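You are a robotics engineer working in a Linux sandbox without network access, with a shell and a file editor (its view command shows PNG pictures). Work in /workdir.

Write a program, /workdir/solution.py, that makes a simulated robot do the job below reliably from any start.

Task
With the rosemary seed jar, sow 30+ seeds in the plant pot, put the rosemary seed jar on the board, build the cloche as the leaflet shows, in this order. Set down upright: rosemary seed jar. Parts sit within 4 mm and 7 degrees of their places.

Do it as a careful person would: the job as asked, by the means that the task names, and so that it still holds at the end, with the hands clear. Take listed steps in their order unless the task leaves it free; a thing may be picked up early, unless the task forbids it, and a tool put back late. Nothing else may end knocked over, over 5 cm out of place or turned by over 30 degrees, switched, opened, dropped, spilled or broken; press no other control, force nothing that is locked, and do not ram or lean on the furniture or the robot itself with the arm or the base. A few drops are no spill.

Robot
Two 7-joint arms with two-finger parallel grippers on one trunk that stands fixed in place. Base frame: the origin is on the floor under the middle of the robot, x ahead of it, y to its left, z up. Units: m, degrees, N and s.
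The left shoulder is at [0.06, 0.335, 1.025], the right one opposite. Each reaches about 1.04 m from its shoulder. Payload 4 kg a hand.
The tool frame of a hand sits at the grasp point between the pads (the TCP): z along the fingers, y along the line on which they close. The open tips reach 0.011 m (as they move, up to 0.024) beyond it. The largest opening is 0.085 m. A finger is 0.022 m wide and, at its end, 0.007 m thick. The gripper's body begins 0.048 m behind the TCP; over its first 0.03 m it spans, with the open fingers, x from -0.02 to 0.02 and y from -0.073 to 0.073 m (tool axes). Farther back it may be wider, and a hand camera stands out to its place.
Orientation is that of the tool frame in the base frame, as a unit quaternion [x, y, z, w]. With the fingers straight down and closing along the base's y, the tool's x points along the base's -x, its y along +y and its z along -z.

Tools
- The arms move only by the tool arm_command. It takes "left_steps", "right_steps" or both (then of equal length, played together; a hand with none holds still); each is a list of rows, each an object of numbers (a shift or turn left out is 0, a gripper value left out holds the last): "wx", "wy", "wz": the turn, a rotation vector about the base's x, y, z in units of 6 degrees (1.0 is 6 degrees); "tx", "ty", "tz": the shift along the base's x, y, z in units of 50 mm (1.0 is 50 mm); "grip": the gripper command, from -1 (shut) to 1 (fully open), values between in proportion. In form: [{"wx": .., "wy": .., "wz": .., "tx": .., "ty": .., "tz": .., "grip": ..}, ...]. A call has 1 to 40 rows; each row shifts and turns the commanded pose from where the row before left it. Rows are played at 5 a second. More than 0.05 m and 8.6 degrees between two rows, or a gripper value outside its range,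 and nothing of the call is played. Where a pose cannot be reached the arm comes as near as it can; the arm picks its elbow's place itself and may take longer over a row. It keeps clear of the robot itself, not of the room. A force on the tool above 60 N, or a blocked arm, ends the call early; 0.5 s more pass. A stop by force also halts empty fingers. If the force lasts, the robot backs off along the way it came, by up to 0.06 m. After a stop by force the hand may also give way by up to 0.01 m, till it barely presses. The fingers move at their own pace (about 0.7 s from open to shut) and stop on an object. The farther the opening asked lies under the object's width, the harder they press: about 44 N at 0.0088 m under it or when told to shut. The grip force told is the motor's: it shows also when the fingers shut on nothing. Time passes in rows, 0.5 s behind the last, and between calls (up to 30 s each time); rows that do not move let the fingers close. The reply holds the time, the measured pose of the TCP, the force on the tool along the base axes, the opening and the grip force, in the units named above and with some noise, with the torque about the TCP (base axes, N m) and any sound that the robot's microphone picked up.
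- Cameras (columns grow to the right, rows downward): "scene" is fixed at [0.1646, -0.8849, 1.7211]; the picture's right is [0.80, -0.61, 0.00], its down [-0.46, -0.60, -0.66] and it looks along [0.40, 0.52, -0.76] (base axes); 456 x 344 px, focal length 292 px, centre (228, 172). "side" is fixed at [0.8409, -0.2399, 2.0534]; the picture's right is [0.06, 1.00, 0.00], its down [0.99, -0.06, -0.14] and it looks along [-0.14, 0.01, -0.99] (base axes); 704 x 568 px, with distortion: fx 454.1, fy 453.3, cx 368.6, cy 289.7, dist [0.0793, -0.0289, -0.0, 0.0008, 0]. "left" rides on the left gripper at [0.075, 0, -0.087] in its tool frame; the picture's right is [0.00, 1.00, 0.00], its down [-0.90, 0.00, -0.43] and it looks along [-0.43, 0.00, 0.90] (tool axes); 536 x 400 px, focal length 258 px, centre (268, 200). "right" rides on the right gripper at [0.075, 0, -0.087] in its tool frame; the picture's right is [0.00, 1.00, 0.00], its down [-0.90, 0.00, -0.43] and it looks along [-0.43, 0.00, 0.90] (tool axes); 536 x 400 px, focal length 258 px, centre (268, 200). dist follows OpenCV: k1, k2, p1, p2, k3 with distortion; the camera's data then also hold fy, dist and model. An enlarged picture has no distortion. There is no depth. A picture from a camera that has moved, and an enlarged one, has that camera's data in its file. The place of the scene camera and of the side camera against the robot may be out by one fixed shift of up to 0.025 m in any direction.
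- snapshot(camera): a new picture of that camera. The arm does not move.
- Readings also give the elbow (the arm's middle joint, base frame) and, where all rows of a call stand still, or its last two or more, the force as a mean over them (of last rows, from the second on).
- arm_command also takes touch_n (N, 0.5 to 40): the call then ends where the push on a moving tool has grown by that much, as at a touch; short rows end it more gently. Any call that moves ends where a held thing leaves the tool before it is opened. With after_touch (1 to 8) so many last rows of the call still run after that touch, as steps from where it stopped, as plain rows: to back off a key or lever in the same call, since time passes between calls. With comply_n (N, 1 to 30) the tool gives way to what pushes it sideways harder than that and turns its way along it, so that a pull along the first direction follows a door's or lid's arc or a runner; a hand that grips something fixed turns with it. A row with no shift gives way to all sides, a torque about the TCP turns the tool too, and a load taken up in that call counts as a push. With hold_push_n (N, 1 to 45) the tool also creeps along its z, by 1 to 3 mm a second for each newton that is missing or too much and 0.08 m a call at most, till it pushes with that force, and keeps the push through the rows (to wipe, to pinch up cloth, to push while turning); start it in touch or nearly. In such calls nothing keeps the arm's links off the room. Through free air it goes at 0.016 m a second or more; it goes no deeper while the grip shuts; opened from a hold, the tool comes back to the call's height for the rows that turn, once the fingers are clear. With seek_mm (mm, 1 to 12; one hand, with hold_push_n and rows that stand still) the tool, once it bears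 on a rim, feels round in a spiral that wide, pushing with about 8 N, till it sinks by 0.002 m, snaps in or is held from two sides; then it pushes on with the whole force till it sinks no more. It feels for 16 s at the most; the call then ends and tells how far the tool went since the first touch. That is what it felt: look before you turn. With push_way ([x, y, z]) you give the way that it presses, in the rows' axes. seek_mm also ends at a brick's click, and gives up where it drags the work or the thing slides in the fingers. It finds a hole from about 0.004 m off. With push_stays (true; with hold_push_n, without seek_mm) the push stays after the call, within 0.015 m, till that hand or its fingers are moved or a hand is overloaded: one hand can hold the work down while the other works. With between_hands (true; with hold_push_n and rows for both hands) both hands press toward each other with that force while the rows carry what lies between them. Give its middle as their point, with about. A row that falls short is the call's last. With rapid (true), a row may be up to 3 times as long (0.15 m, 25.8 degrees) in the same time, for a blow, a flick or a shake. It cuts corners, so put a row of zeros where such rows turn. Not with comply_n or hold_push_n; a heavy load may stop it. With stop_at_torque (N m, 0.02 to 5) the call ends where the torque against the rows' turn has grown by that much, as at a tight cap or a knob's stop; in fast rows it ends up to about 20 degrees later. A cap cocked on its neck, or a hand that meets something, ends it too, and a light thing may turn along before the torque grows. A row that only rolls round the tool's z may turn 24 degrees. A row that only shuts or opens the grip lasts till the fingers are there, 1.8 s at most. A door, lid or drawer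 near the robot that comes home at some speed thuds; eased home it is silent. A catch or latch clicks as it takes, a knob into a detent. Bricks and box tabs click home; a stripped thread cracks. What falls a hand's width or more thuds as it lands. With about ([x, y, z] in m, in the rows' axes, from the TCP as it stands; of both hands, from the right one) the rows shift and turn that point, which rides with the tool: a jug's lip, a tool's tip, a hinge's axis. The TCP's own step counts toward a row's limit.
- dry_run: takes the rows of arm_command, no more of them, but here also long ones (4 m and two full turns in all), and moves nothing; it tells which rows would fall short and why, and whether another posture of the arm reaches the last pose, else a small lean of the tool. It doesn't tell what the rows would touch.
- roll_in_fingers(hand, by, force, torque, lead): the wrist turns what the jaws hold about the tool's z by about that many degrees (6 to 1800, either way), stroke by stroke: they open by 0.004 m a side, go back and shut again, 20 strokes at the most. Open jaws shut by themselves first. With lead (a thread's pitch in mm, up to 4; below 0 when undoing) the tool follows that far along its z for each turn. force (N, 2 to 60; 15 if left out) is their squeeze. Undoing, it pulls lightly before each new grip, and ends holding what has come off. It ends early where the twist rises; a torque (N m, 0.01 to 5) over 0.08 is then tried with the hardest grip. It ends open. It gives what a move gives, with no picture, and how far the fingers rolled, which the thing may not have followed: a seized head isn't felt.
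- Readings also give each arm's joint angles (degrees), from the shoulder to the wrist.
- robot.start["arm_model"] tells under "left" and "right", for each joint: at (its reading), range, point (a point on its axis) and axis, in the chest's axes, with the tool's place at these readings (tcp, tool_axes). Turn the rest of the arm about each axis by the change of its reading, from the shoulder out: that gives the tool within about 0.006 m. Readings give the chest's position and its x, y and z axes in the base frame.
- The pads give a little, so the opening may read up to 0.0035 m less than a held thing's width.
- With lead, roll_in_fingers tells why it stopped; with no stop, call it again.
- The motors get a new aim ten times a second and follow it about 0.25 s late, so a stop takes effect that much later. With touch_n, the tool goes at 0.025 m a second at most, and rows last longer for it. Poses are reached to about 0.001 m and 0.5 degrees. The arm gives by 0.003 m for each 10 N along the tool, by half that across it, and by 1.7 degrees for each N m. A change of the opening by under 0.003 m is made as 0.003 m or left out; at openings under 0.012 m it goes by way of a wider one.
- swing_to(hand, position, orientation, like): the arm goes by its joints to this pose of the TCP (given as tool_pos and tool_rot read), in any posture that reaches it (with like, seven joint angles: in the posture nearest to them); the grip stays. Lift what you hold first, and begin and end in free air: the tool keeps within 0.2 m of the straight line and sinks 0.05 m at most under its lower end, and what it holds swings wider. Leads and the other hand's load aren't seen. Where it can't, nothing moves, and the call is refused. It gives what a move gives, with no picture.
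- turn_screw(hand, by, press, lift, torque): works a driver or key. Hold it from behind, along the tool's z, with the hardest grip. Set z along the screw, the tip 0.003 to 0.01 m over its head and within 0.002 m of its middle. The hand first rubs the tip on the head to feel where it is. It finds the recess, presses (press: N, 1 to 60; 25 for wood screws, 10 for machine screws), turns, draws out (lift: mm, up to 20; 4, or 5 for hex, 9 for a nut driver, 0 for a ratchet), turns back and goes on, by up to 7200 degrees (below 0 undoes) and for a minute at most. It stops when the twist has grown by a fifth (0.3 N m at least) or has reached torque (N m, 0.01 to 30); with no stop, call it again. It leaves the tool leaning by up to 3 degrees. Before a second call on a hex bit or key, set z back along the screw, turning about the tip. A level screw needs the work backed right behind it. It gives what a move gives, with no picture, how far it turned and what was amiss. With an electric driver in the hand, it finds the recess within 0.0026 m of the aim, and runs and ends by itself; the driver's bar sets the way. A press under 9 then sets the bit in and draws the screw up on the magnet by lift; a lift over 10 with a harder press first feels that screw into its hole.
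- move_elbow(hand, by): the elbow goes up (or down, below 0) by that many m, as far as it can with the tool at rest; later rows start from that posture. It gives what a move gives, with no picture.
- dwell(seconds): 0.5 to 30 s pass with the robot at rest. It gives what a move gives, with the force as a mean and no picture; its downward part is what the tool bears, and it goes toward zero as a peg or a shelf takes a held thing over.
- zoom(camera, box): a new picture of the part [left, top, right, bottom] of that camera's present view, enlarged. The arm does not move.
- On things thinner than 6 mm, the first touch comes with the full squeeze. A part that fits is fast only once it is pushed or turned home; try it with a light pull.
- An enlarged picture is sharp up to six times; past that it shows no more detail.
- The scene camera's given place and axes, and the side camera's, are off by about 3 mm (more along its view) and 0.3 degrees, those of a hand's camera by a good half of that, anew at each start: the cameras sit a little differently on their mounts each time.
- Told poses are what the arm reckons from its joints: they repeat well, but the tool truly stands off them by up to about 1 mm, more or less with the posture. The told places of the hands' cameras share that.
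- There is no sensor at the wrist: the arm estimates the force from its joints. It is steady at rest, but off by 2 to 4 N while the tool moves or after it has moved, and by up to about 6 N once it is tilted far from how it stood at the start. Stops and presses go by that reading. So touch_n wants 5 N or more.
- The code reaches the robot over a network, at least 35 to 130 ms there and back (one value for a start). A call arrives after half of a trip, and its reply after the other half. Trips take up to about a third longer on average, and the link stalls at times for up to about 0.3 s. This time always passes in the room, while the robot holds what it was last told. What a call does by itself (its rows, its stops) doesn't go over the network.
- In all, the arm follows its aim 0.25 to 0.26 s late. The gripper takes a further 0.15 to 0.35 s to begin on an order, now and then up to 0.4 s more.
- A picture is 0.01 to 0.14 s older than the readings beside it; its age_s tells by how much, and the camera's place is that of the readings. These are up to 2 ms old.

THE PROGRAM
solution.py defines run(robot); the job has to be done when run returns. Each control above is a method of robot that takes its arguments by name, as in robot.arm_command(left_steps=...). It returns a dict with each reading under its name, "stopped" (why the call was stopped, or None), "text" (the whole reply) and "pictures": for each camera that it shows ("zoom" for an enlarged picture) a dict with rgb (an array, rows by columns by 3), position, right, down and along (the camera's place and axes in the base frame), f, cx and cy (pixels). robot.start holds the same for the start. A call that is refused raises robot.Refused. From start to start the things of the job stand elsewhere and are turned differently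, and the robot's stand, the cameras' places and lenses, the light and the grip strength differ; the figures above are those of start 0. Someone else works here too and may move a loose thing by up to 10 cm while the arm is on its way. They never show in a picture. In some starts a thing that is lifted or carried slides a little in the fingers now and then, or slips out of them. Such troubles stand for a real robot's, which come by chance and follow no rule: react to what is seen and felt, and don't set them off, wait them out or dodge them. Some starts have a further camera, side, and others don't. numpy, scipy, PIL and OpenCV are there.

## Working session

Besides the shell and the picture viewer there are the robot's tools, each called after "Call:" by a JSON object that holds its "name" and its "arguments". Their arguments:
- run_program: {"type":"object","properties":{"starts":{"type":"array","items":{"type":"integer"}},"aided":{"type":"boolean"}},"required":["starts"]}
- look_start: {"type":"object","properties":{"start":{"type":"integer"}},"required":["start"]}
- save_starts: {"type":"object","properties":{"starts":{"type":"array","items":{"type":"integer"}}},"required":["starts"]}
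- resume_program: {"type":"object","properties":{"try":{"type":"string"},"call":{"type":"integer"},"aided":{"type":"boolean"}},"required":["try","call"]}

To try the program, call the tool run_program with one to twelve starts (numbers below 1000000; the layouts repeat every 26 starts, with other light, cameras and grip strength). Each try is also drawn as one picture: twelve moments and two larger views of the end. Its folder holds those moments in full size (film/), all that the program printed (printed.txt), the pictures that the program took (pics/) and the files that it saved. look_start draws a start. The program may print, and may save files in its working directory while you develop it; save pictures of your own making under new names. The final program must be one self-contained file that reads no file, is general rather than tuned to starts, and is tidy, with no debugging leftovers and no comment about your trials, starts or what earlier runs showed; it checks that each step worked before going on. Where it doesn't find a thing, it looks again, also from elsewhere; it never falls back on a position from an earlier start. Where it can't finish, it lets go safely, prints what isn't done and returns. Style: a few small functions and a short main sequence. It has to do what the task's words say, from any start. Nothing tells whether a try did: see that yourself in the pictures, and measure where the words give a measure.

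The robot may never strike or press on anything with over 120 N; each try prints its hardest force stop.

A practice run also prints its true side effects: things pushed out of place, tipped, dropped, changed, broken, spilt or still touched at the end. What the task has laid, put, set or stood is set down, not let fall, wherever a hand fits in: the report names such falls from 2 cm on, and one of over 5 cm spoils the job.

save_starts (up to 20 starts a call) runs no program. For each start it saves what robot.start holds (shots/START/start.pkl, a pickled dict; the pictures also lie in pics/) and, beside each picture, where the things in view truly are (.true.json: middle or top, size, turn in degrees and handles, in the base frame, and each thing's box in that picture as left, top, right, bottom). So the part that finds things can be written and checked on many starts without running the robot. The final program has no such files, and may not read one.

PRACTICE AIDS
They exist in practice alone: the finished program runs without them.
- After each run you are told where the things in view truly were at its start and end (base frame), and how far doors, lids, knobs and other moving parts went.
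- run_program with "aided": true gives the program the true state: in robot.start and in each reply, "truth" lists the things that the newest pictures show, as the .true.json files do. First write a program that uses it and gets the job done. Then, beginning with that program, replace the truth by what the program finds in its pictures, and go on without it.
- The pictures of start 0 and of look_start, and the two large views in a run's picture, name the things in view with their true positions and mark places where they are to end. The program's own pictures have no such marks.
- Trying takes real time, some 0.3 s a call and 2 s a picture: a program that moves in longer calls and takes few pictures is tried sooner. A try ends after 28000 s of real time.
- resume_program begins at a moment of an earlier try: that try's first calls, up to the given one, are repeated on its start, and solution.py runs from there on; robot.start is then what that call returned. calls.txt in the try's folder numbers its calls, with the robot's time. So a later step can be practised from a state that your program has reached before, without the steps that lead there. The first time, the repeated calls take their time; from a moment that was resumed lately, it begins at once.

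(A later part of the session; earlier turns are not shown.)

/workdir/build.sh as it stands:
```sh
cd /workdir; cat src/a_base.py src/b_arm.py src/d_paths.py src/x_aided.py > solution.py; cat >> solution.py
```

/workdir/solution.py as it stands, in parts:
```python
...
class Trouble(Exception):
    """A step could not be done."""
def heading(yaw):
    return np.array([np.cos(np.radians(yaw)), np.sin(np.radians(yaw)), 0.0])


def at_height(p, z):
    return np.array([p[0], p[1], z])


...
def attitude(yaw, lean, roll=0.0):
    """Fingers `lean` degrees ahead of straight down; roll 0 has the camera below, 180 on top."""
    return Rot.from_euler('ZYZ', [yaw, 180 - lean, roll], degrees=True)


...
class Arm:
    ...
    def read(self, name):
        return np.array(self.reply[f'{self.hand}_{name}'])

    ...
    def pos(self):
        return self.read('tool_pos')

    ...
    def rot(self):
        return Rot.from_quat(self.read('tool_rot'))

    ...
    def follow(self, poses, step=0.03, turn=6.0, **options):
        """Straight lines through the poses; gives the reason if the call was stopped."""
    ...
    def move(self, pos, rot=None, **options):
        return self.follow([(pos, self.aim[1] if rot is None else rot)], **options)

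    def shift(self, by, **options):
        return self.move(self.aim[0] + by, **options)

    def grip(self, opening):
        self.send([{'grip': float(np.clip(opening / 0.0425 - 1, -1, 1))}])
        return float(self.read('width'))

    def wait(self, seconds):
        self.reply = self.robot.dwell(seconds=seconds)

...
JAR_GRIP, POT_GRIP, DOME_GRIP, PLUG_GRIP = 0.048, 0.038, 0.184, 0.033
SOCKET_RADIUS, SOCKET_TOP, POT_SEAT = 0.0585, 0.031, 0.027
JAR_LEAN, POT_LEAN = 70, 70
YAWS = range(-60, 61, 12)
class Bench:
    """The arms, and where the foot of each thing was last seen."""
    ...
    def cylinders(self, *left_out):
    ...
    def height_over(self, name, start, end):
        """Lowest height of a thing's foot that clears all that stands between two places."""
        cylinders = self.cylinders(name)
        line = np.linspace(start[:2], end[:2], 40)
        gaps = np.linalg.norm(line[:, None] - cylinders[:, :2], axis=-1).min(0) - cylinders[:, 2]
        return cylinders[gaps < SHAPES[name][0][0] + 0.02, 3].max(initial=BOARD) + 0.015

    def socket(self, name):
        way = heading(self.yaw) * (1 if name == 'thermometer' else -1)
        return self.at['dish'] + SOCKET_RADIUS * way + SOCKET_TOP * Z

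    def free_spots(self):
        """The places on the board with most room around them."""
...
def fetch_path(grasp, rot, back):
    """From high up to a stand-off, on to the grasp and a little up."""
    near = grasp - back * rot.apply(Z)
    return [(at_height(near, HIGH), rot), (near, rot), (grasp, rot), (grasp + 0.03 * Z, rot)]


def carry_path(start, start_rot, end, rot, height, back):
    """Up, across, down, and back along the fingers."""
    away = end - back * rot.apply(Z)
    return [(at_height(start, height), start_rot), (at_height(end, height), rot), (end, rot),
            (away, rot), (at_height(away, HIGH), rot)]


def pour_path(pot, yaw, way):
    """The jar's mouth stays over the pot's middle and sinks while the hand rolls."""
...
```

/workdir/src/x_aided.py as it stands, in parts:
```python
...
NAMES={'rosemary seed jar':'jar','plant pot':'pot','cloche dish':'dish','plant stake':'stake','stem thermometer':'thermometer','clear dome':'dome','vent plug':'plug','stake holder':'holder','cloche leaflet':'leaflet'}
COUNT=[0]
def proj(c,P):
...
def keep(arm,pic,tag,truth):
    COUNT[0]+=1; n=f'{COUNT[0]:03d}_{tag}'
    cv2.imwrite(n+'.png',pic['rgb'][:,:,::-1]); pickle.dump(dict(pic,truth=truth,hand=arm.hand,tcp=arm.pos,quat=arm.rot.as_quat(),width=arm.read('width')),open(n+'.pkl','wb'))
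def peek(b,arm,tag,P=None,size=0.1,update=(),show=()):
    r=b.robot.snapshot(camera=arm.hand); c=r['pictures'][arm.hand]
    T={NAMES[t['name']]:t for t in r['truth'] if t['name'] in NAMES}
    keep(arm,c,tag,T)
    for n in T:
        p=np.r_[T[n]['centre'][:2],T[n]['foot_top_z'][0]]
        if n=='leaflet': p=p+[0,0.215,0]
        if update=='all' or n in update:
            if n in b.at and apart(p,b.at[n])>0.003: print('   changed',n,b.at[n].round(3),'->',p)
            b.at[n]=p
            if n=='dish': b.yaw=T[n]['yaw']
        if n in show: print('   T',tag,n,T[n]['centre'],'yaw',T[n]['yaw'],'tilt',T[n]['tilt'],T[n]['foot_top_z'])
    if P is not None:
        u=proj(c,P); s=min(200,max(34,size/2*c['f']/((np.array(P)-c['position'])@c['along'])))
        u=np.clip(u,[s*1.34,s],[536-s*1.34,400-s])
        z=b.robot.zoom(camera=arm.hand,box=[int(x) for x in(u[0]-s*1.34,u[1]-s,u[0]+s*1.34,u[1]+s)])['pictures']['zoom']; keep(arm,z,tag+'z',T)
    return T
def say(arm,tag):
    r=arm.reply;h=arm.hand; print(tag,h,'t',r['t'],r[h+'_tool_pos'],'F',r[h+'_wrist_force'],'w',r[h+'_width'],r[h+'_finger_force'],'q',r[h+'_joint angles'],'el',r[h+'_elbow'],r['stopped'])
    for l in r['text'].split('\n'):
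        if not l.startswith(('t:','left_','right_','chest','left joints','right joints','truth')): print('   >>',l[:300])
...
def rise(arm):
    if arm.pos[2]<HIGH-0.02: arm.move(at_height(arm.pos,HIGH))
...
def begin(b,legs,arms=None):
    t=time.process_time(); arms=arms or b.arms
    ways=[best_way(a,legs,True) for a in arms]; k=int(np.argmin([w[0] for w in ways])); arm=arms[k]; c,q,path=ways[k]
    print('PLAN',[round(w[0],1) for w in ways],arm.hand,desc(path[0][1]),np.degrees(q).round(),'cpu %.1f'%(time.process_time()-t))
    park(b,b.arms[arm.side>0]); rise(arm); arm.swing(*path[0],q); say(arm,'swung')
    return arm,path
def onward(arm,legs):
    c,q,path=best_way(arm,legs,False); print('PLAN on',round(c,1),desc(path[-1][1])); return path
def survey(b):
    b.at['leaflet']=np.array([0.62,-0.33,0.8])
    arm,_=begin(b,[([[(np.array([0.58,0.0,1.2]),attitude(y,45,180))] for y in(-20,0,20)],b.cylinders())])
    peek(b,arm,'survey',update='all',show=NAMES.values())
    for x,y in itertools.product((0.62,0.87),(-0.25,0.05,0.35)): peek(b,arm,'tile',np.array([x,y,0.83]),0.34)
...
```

View /workdir/w/m.png

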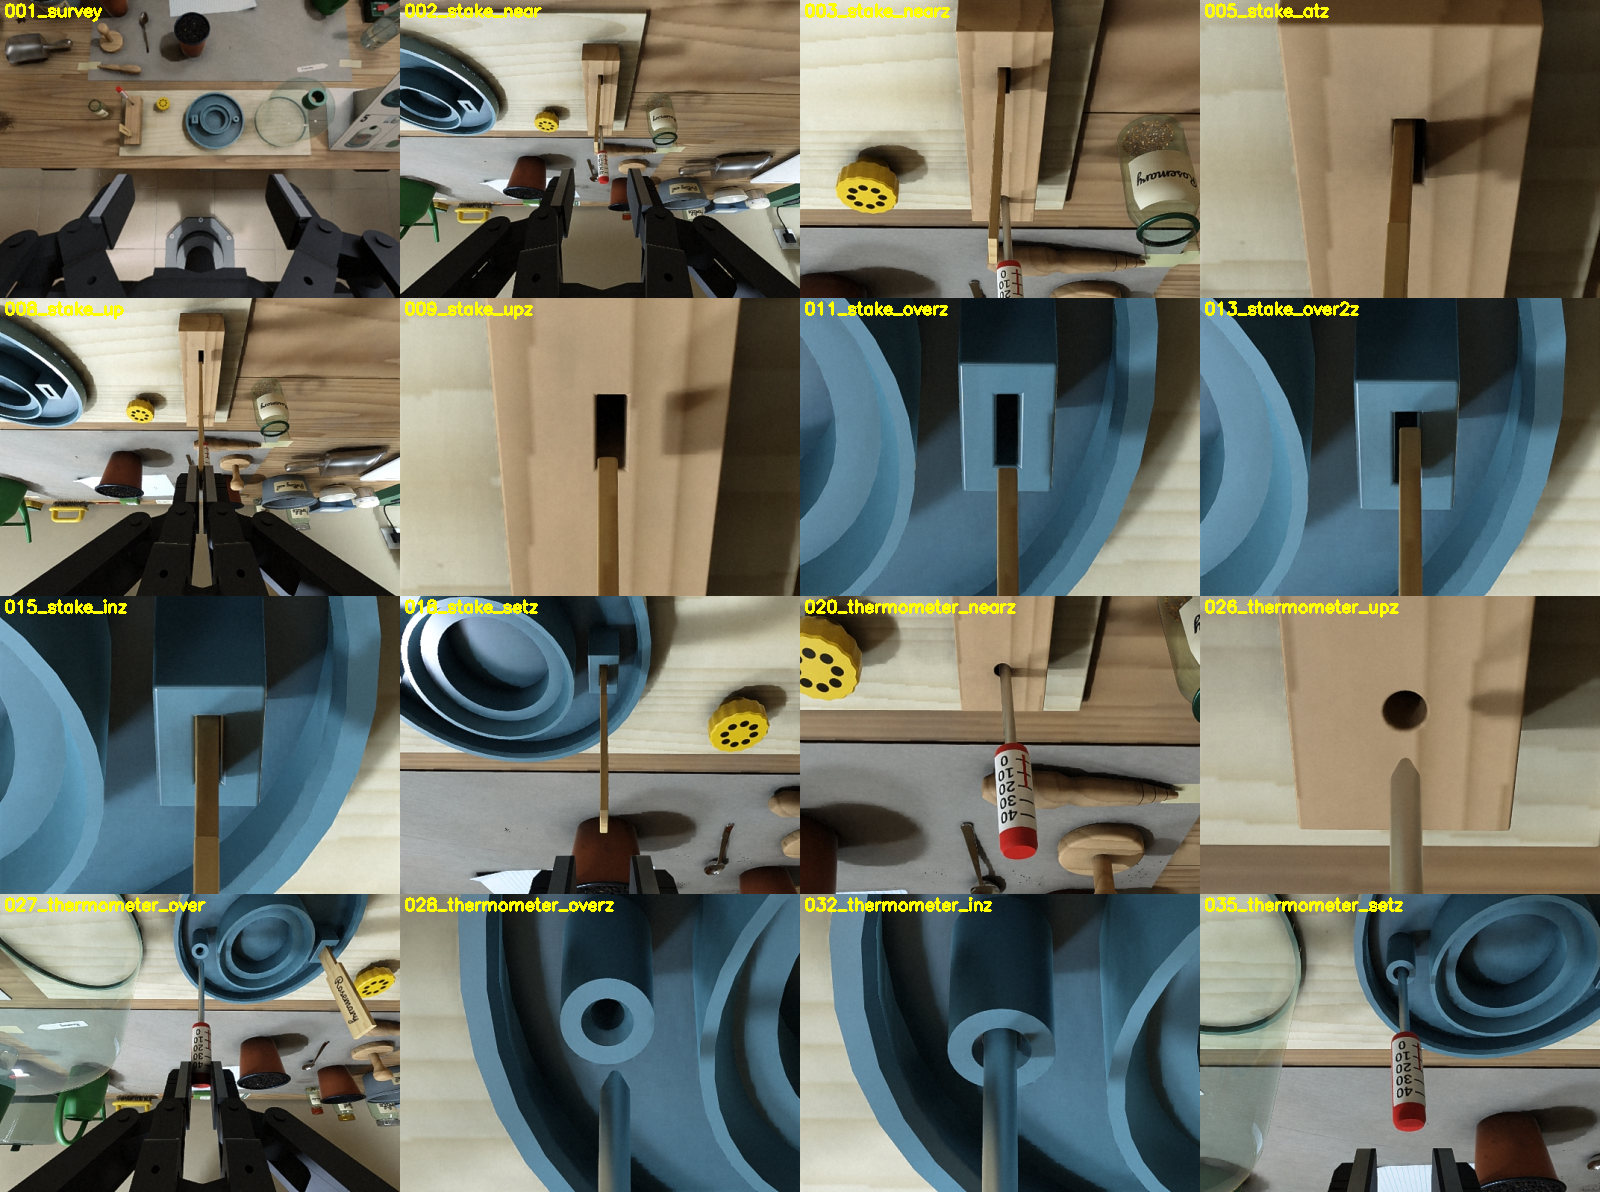

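View /workdir/w/m2.png

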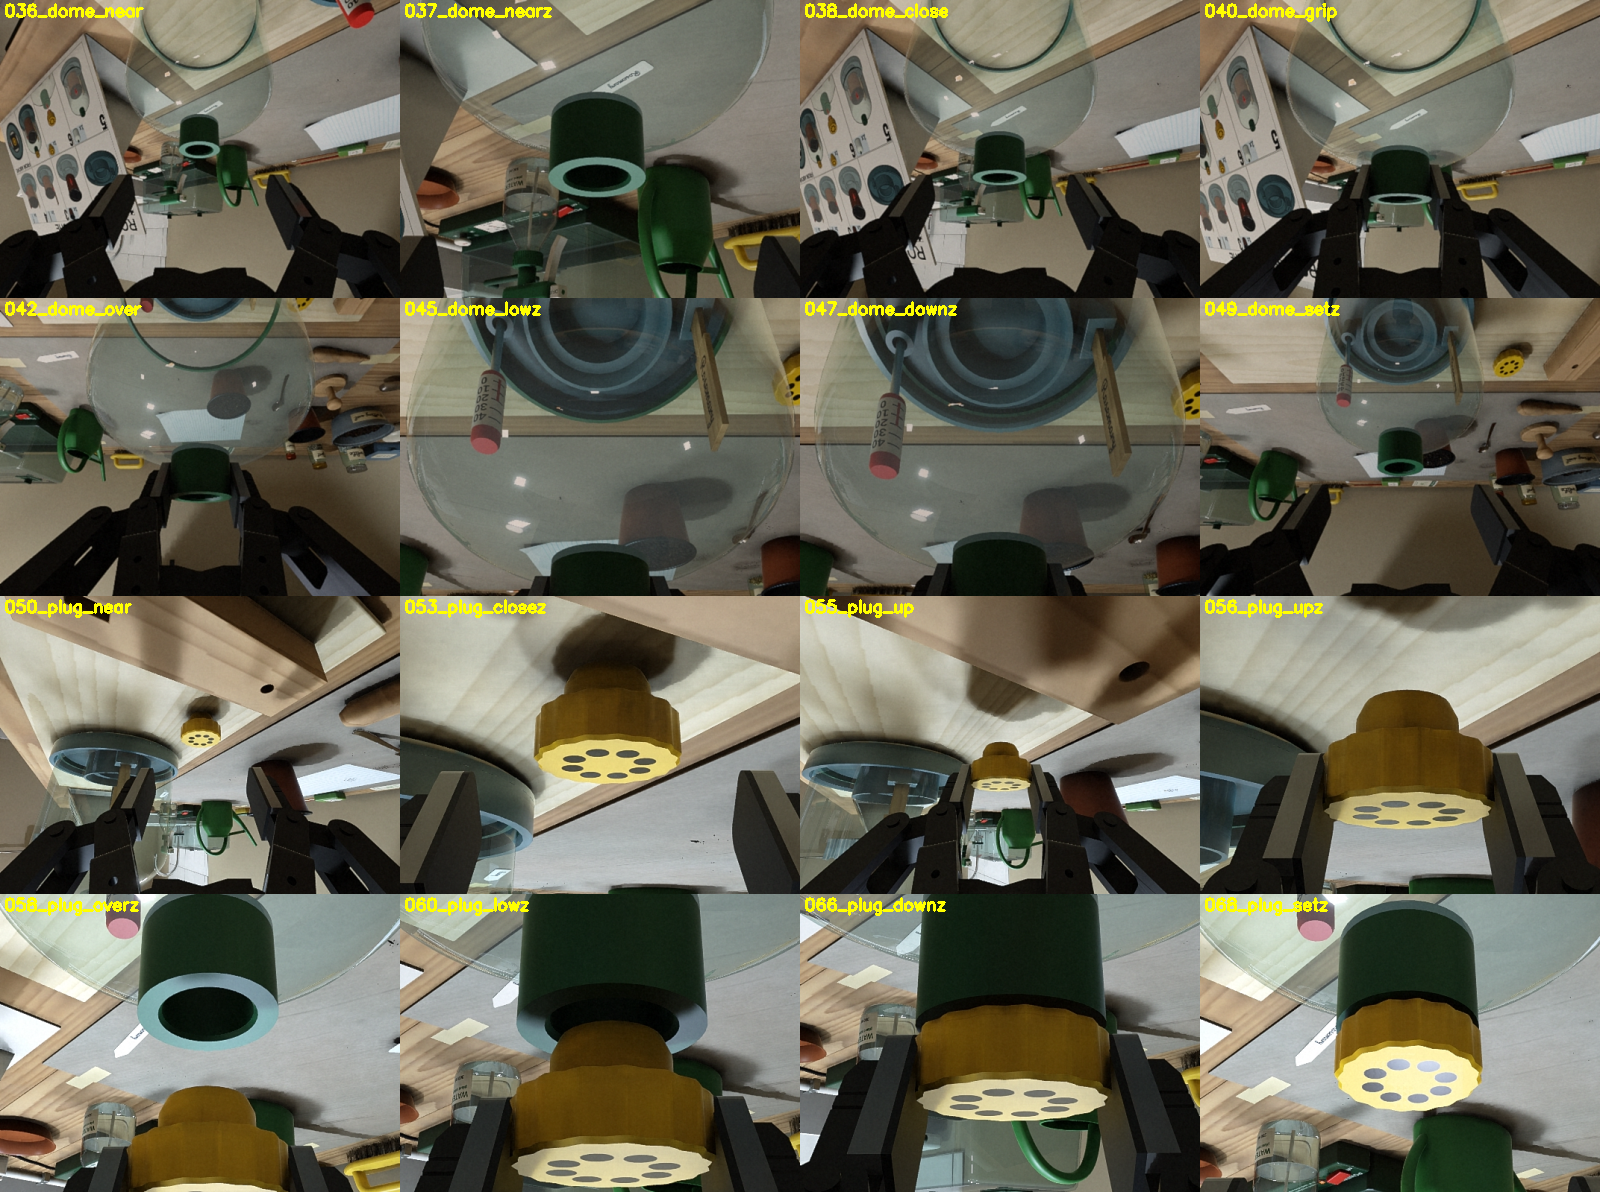

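```bash
cd /workdir; python - <<'E'
s=open('src/x_aided.py').read()
s=s[:s.index('def survey(b):')]
s=s.replace("COUNT=[0]","COUNT=[0]; LAST={}; HELD=[None,None]")
s=s.replace("""    keep(arm,c,tag,T)
""","""    keep(arm,c,tag,T)
    for t in r['truth']:
        n=NAMES.get(t['name'],t['name']); p=np.array(t['centre'])
        if n==HELD[0]:
            rel=arm.rot.inv().apply(p-arm.pos)*1000
            if HELD[1] is None: HELD[1]=rel
            print('   held' if np.abs(rel-HELD[1]).max()<2 else '   SLID',tag,n,(rel-HELD[1]).round(1),'tilt',t['tilt'],'w',arm.read('width'))
        elif n in LAST and np.linalg.norm(p-LAST[n]['centre'])>0.0025: print('   MOVED',tag,'t',r.get('t'),n,LAST[n]['centre'],LAST[n]['yaw'],'->',p,t['yaw'],'tilt',t['tilt'])
        LAST[n]=t
""")
s+='''
def hold(n): HELD[:]=[n,None]
def go(arm,poses,**o):
    for k,p in enumerate(poses):
        for _ in range(3):
            if not arm.follow([p],**o): break
            say(arm,'STOP')
            if 'left the tool' not in arm.reply['stopped'] and 'held' not in arm.reply['stopped']: raise Trouble(arm.reply['stopped'])
            arm.wait(0.7)
            if arm.read('finger_force')<5 or arm.read('width')<0.001: raise Trouble('lost')
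def survey(b):
    b.at['leaflet']=np.array([0.62,-0.33,0.8])
    arm,_=begin(b,[([[(np.array([0.42,0.0,1.28]),attitude(0,36,180))]],b.cylinders())])
    peek(b,arm,'survey',update='all')
    for n,s in (('dish',0.2),('jar',0.25),('dome',0.3),('holder',0.25)):
        if n in b.at: peek(b,arm,'tile_'+n,b.at[n]+0.04*Z,s)
    arm.shift(0.18*X); peek(b,arm,'survey2',update='all'); 
    if 'pot' in b.at: peek(b,arm,'tile_pot',b.at['pot']+0.08*Z,0.2)
    b.at.setdefault('holder',b.at['dish']-0.235*heading(b.yaw)); b.at['leaflet']=at_height(b.at['dish']-0.306*Y,0.8)
def approach(b,arm,name,path,size,up):
    old=b.at[name].copy(); peek(b,arm,name+'_high'); arm.follow(path[1:2]); say(arm,'near')
    peek(b,arm,name+'_near',b.at[name]+up*Z,size,update=[name]); shift=b.at[name]-old
    if np.linalg.norm(shift)>0.01: return None
    arm.move((path[1][0]+2*path[2][0])/3+shift,path[2][1],step=0.015); peek(b,arm,name+'_close',b.at[name]+up*Z,size,update=[name]); shift=b.at[name]-old
    if np.linalg.norm(shift)>0.01: arm.move(*path[1]); return None
    arm.move(path[2][0]+shift,path[2][1],step=0.008); peek(b,arm,name+'_at',update=[name])
    if np.linalg.norm(b.at[name]-old)>0.012: arm.move(*path[1]); return None
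    return path[2][0]+shift
def fetch(b,name,legs,opening,closed,size,up):
    for k in range(3):
        arm,path=begin(b,legs()); arm.grip(opening); g=approach(b,arm,name,path,size,up)
        if g is not None: break
    arm.grip(closed); arm.wait(1); say(arm,'grip'); hold(name); peek(b,arm,name+'_grip')
    return arm,g,path
def jar_legs(b,start=None):
    g=b.at['jar']+JAR_GRIP*Z; pot=b.at['pot']; top=max(1.02,b.height_over('jar',g,pot)+JAR_GRIP+0.02)
    fetches=[fetch_path(g,attitude(y,JAR_LEAN,180),0.09)[:3]+[(at_height(g,top),attitude(y,JAR_LEAN,180))] for y in YAWS]
    pours=[[(at_height(p[0][0],top),p[0][1])]+p+p[-2::-1] for p in [pour_path(pot,y,w) for y in YAWS for w in(1,-1)]]
    sets=[carry_path(s,attitude(y,JAR_LEAN,180),s,attitude(y,JAR_LEAN,180),1.0,0.06)[1:] for y in YAWS[2:-2] for s in b.free_spots()+JAR_GRIP*Z]
    return [(fetches,b.cylinders('jar')),(pours,b.cylinders('jar','pot')),(sets,b.cylinders('jar'))],top
def sow(b):
    arm,g,_=fetch(b,'jar',lambda:jar_legs(b)[0],0.085,0.034,0.12,0.05); rot=arm.aim[1]
    legs,top=jar_legs(b); go(arm,[(g+0.02*Z,rot)],step=0.01); peek(b,arm,'jar_up'); go(arm,[(at_height(g,top),rot)]); peek(b,arm,'jar_top')
    path=onward(arm,legs[1:]); old=b.at['pot'].copy(); go(arm,[(path[0][0]-0.08*at_height(path[0][1].apply(Z),0),path[0][1])]); peek(b,arm,'before',b.at['pot']+0.08*Z,0.15,update=['pot'])
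    go(arm,path[:1]); peek(b,arm,'over',update=['pot'])
    path=[(p+b.at['pot']-old,r) for p,r in path]
    arm.follow(path[1:9]); say(arm,'roll'); peek(b,arm,'pour1'); arm.follow(path[9:12],turn=3); say(arm,'poured'); b.robot.dwell(seconds=1); peek(b,arm,'pour2')
    arm.follow(path[12:],turn=8); say(arm,'back'); peek(b,arm,'pourback')
    go(arm,[(arm.aim[0]-0.08*at_height(arm.rot.apply(Z),0),arm.aim[1])]); peek(b,arm,'sown',b.at['pot']+0.08*Z,0.1)
    path=onward(arm,legs[2:]); go(arm,path[:1]); peek(b,arm,'jar_over'); arm.move(path[1][0]+0.012*Z); peek(b,arm,'jar_low'); arm.move(path[1][0]-0.006*Z,step=0.002,touch_n=6); say(arm,'down'); print(path[1][0]); peek(b,arm,'jar_down',show=['jar'])
    arm.grip(0.085); hold(None); arm.follow(path[2:3],step=0.015); peek(b,arm,'jar_set',path[1][0],0.12,update=['jar'],show=['jar']); rise(arm)
    arm.move(at_height(b.at['pot']-0.08*X,1.1),attitude(0,36,180)); peek(b,arm,'seeds',b.at['pot']+0.07*Z,0.1,update='all'); b.at['leaflet']=at_height(b.at['dish']-0.306*Y,0.8)
    arm.move(at_height(b.at['dish']-0.12*X,1.1),attitude(0,36,180)); peek(b,arm,'dish',b.at['dish']+0.02*Z,0.19); rise(arm)
def pot_legs(b):
    pot=b.at['pot']; seat=b.at['dish']+POT_SEAT*Z; top=b.height_over('pot',pot,seat)+POT_GRIP
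    grasp=lambda p,y:p+POT_GRIP*Z-0.004*heading(y)
    fetches=[fetch_path(grasp(pot,y),attitude(y,POT_LEAN,180),0.09)[:3]+[(at_height(grasp(pot,y),top),attitude(y,POT_LEAN,180))] for y in YAWS]
    sets=[carry_path(pot,None,grasp(seat,y),attitude(y,POT_LEAN,180),top,0.07)[1:] for y in YAWS]
    return [(fetches,b.cylinders('pot')),(sets,b.cylinders('pot'))],top
def pot(b):
    arm,g,_=fetch(b,'pot',lambda:pot_legs(b)[0],0.085,0.0765,0.16,0.06)
    legs,top=pot_legs(b); go(arm,[(at_height(g,top),arm.aim[1])],step=0.008); say(arm,'lift'); peek(b,arm,'pot_up')
    path=onward(arm,legs[1:]); go(arm,path[:1],step=0.015,turn=3); say(arm,'over'); T=peek(b,arm,'pot_over',show=['pot'])
    end=path[1][0]+at_height(b.at['dish']-T['pot']['centre'],0)
    arm.move(end+0.008*Z,step=0.006); arm.move(end-0.006*Z,step=0.0015,touch_n=5); say(arm,'down'); print(end); peek(b,arm,'pot_down',show=['pot','dish'])
    arm.grip(0.085); hold(None); arm.follow(path[2:3],step=0.012); peek(b,arm,'pot_set',b.at['dish']+0.06*Z,0.22,update=['pot','dish'],show=['pot','dish']); rise(arm); peek(b,arm,'pot_high')
def rod(b,name):
    yaw=(b.yaw+180)%180-90; rot=attitude(yaw,35); off=0.115*Z-rot.apply([0.002,0,0.0115]); sock=b.socket(name)
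    def legs():
        g=b.at[name]+off
        return [([fetch_path(g,rot,0.06)[:3]+carry_path(g,rot,sock-0.015*Z+off,rot,0.935+off[2],0.05)],b.cylinders(name))]
    arm,g,path=fetch(b,name,legs,0.035,0.0,0.12,0.07); foot=g-off
    go(arm,[(g+0.04*Z,rot)],step=0.008); peek(b,arm,name+'_up',foot+0.035*Z,0.05)
    out=at_height(sock-b.at['dish'],0)/SOCKET_RADIUS
    if name=='thermometer':
        lean=Rot.from_rotvec(np.radians(2.5)*np.cross(Z,out)); rot=lean*rot; off=lean.apply(off)
    go(arm,[path[3],(path[4][0]+0.004*out,rot)]); T=peek(b,arm,name+'_top',sock+0.04*Z,0.14,update=['dish']); sock=b.socket(name)
    go(arm,[(sock+0.015*Z+off+0.002*out,rot)]); T=peek(b,arm,name+'_over',sock+0.007*Z,0.05,show=[name])
    fix=at_height(sock+(0.002*out+0.0025*out*(name!='stake'))-T[name]['centre'],0)
    for k,d in enumerate((0,0.001,-0.001,0.002,-0.002)):
        e=sock+off+fix+d*heading(yaw)
        arm.move(e+0.004*Z,step=0.004); peek(b,arm,name+'_over2',sock,0.04)
        st=arm.move(e-0.015*Z,step=0.002,touch_n=6); say(arm,'in'); T=peek(b,arm,name+'_in',sock,0.04,show=[name])
        if T[name]['foot_top_z'][0]<0.833: break
        arm.shift(0.004*Z)
    arm.grip(0.03); hold(None); peek(b,arm,name+'_open',show=[name]); arm.shift(0.04*Z); peek(b,arm,name+'_set',sock+0.05*Z,0.14,update=[name],show=[name,'dish','pot']); rise(arm)
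def dome(b):
    end=b.at['dish']+(0.007+0.186)*Z
    def legs():
        g=b.at['dome']+0.186*Z
        f=[fetch_path(g-0.003*heading(y),attitude(y,18),0.06)[:3]+[(at_height(g,0.945+0.186),attitude(y,18))] for y in YAWS]
        s=[carry_path(g,None,end-0.003*heading(y),attitude(y,18),0.945+0.186,0.06)[1:] for y in YAWS]
        return [(f,b.cylinders('dome')),(s,b.cylinders('dome'))]
    arm,g,_=fetch(b,'dome',legs,0.085,0.030,0.08,0.18); rot=arm.aim[1]
    go(arm,[(g+0.02*Z,rot)],step=0.008); peek(b,arm,'dome_up'); go(arm,[(at_height(g,0.945+0.186),rot)]); peek(b,arm,'dome_top',at_height(g,0.945),0.17)
    path=onward(arm,legs()[1:]); go(arm,path[:1],step=0.02); say(arm,'over'); T=peek(b,arm,'dome_over',b.at['dish']+0.08*Z,0.22,update=['dish'],show=['dome','dish'])
    end=path[1][0]+at_height(b.at['dish']-T['dome']['centre'],0)
    arm.move(at_height(end,path[0][0][2])); arm.move(end+0.025*Z,step=0.005,touch_n=6); say(arm,'low'); peek(b,arm,'dome_low',b.at['dish']+0.02*Z,0.18,show=['dome'])
    arm.move(end-0.006*Z,step=0.003,touch_n=6); say(arm,'down'); peek(b,arm,'dome_down',b.at['dish']+0.02*Z,0.18,show=['dome','dish'])
    arm.grip(0.085); hold(None); arm.follow(path[2:3],step=0.015); peek(b,arm,'dome_set',b.at['dome']*0+b.at['dish']+0.19*Z,0.08,update=['dome'],show=['dome','dish']); rise(arm)
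def plug(b):
    G=0.037
    def legs():
        g=b.at['plug']+G*Z; end=b.at['dome']+(0.186+G)*Z
        f=[fetch_path(g-0.005*heading(y),attitude(y,20),0.07)[:3]+[(at_height(g,1.07),attitude(y,20))] for y in range(-96,97,12)]
        s=[carry_path(g,None,end-0.005*heading(y),attitude(y,20),1.07,0.05)[1:] for y in YAWS]
        return [(f,b.cylinders('plug')),(s,b.cylinders('plug'))]
    arm,g,_=fetch(b,'plug',legs,0.06,0.030,0.08,0.02); rot=arm.aim[1]
    go(arm,[(g+0.02*Z,rot)],step=0.008); peek(b,arm,'plug_up',b.at['plug']+0.04*Z,0.07); go(arm,[(at_height(g,1.07),rot)])
    path=onward(arm,legs()[1:]); go(arm,path[:1]); say(arm,'over'); T=peek(b,arm,'plug_over',b.at['dome']+0.2*Z,0.1,show=['plug','dome'])
    end=path[1][0]+at_height(b.at['dome']-T['plug']['centre'],0)
    arm.move(end+0.006*Z,step=0.008); peek(b,arm,'plug_low')
    arm.move(end-0.018*Z,step=0.002,touch_n=10); say(arm,'down'); peek(b,arm,'plug_down',b.at['dome']+0.19*Z,0.06,show=['plug','dome'])
    arm.grip(0.06); hold(None); arm.shift(0.03*Z); peek(b,arm,'plug_free',b.at['dome']+0.19*Z,0.08,show=['plug'])
    arm.grip(0.012); top=b.at['dome']+0.2*Z; tip=arm.aim[1].apply([0.011,0,0.024]); arm.move(top+0.008*Z-tip)
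    for n in(8,15,30):
        arm.move(top-0.025*Z-tip,step=0.002,touch_n=n); say(arm,'press%d'%n); peek(b,arm,'plug_press',show=['plug','dome']); arm.move(top+0.006*Z-tip)
    arm.shift(0.04*Z); arm.grip(0.085); peek(b,arm,'plug_set',b.at['dome']+0.19*Z,0.08,show=['plug','dome','stake','thermometer','pot']); rise(arm)
def run(robot):
    b=Bench(robot); survey(b)
    for f in (lambda:sow(b),lambda:pot(b),lambda:rod(b,'stake'),lambda:rod(b,'thermometer'),lambda:dome(b),lambda:plug(b)):
        try: f()
        except Exception:
            import traceback; print('EXC',traceback.format_exc())
            for a in b.arms:
                a.reply=robot.dwell(seconds=0.5); a.aim=a.pos,a.rot
                if a.pos[2]<1.15: peek(b,a,'exc',show=NAMES.values()); a.grip(0.085); rise(a)
            hold(None)
'''
open('src/x_aided.py','w').write(s)
E
sh build.sh </dev/null; python -m pyflakes solution.py | head; python -c "import ast;ast.parse(open('solution.py').read())"
```

```text
python3.13: No module named pyflakes
```

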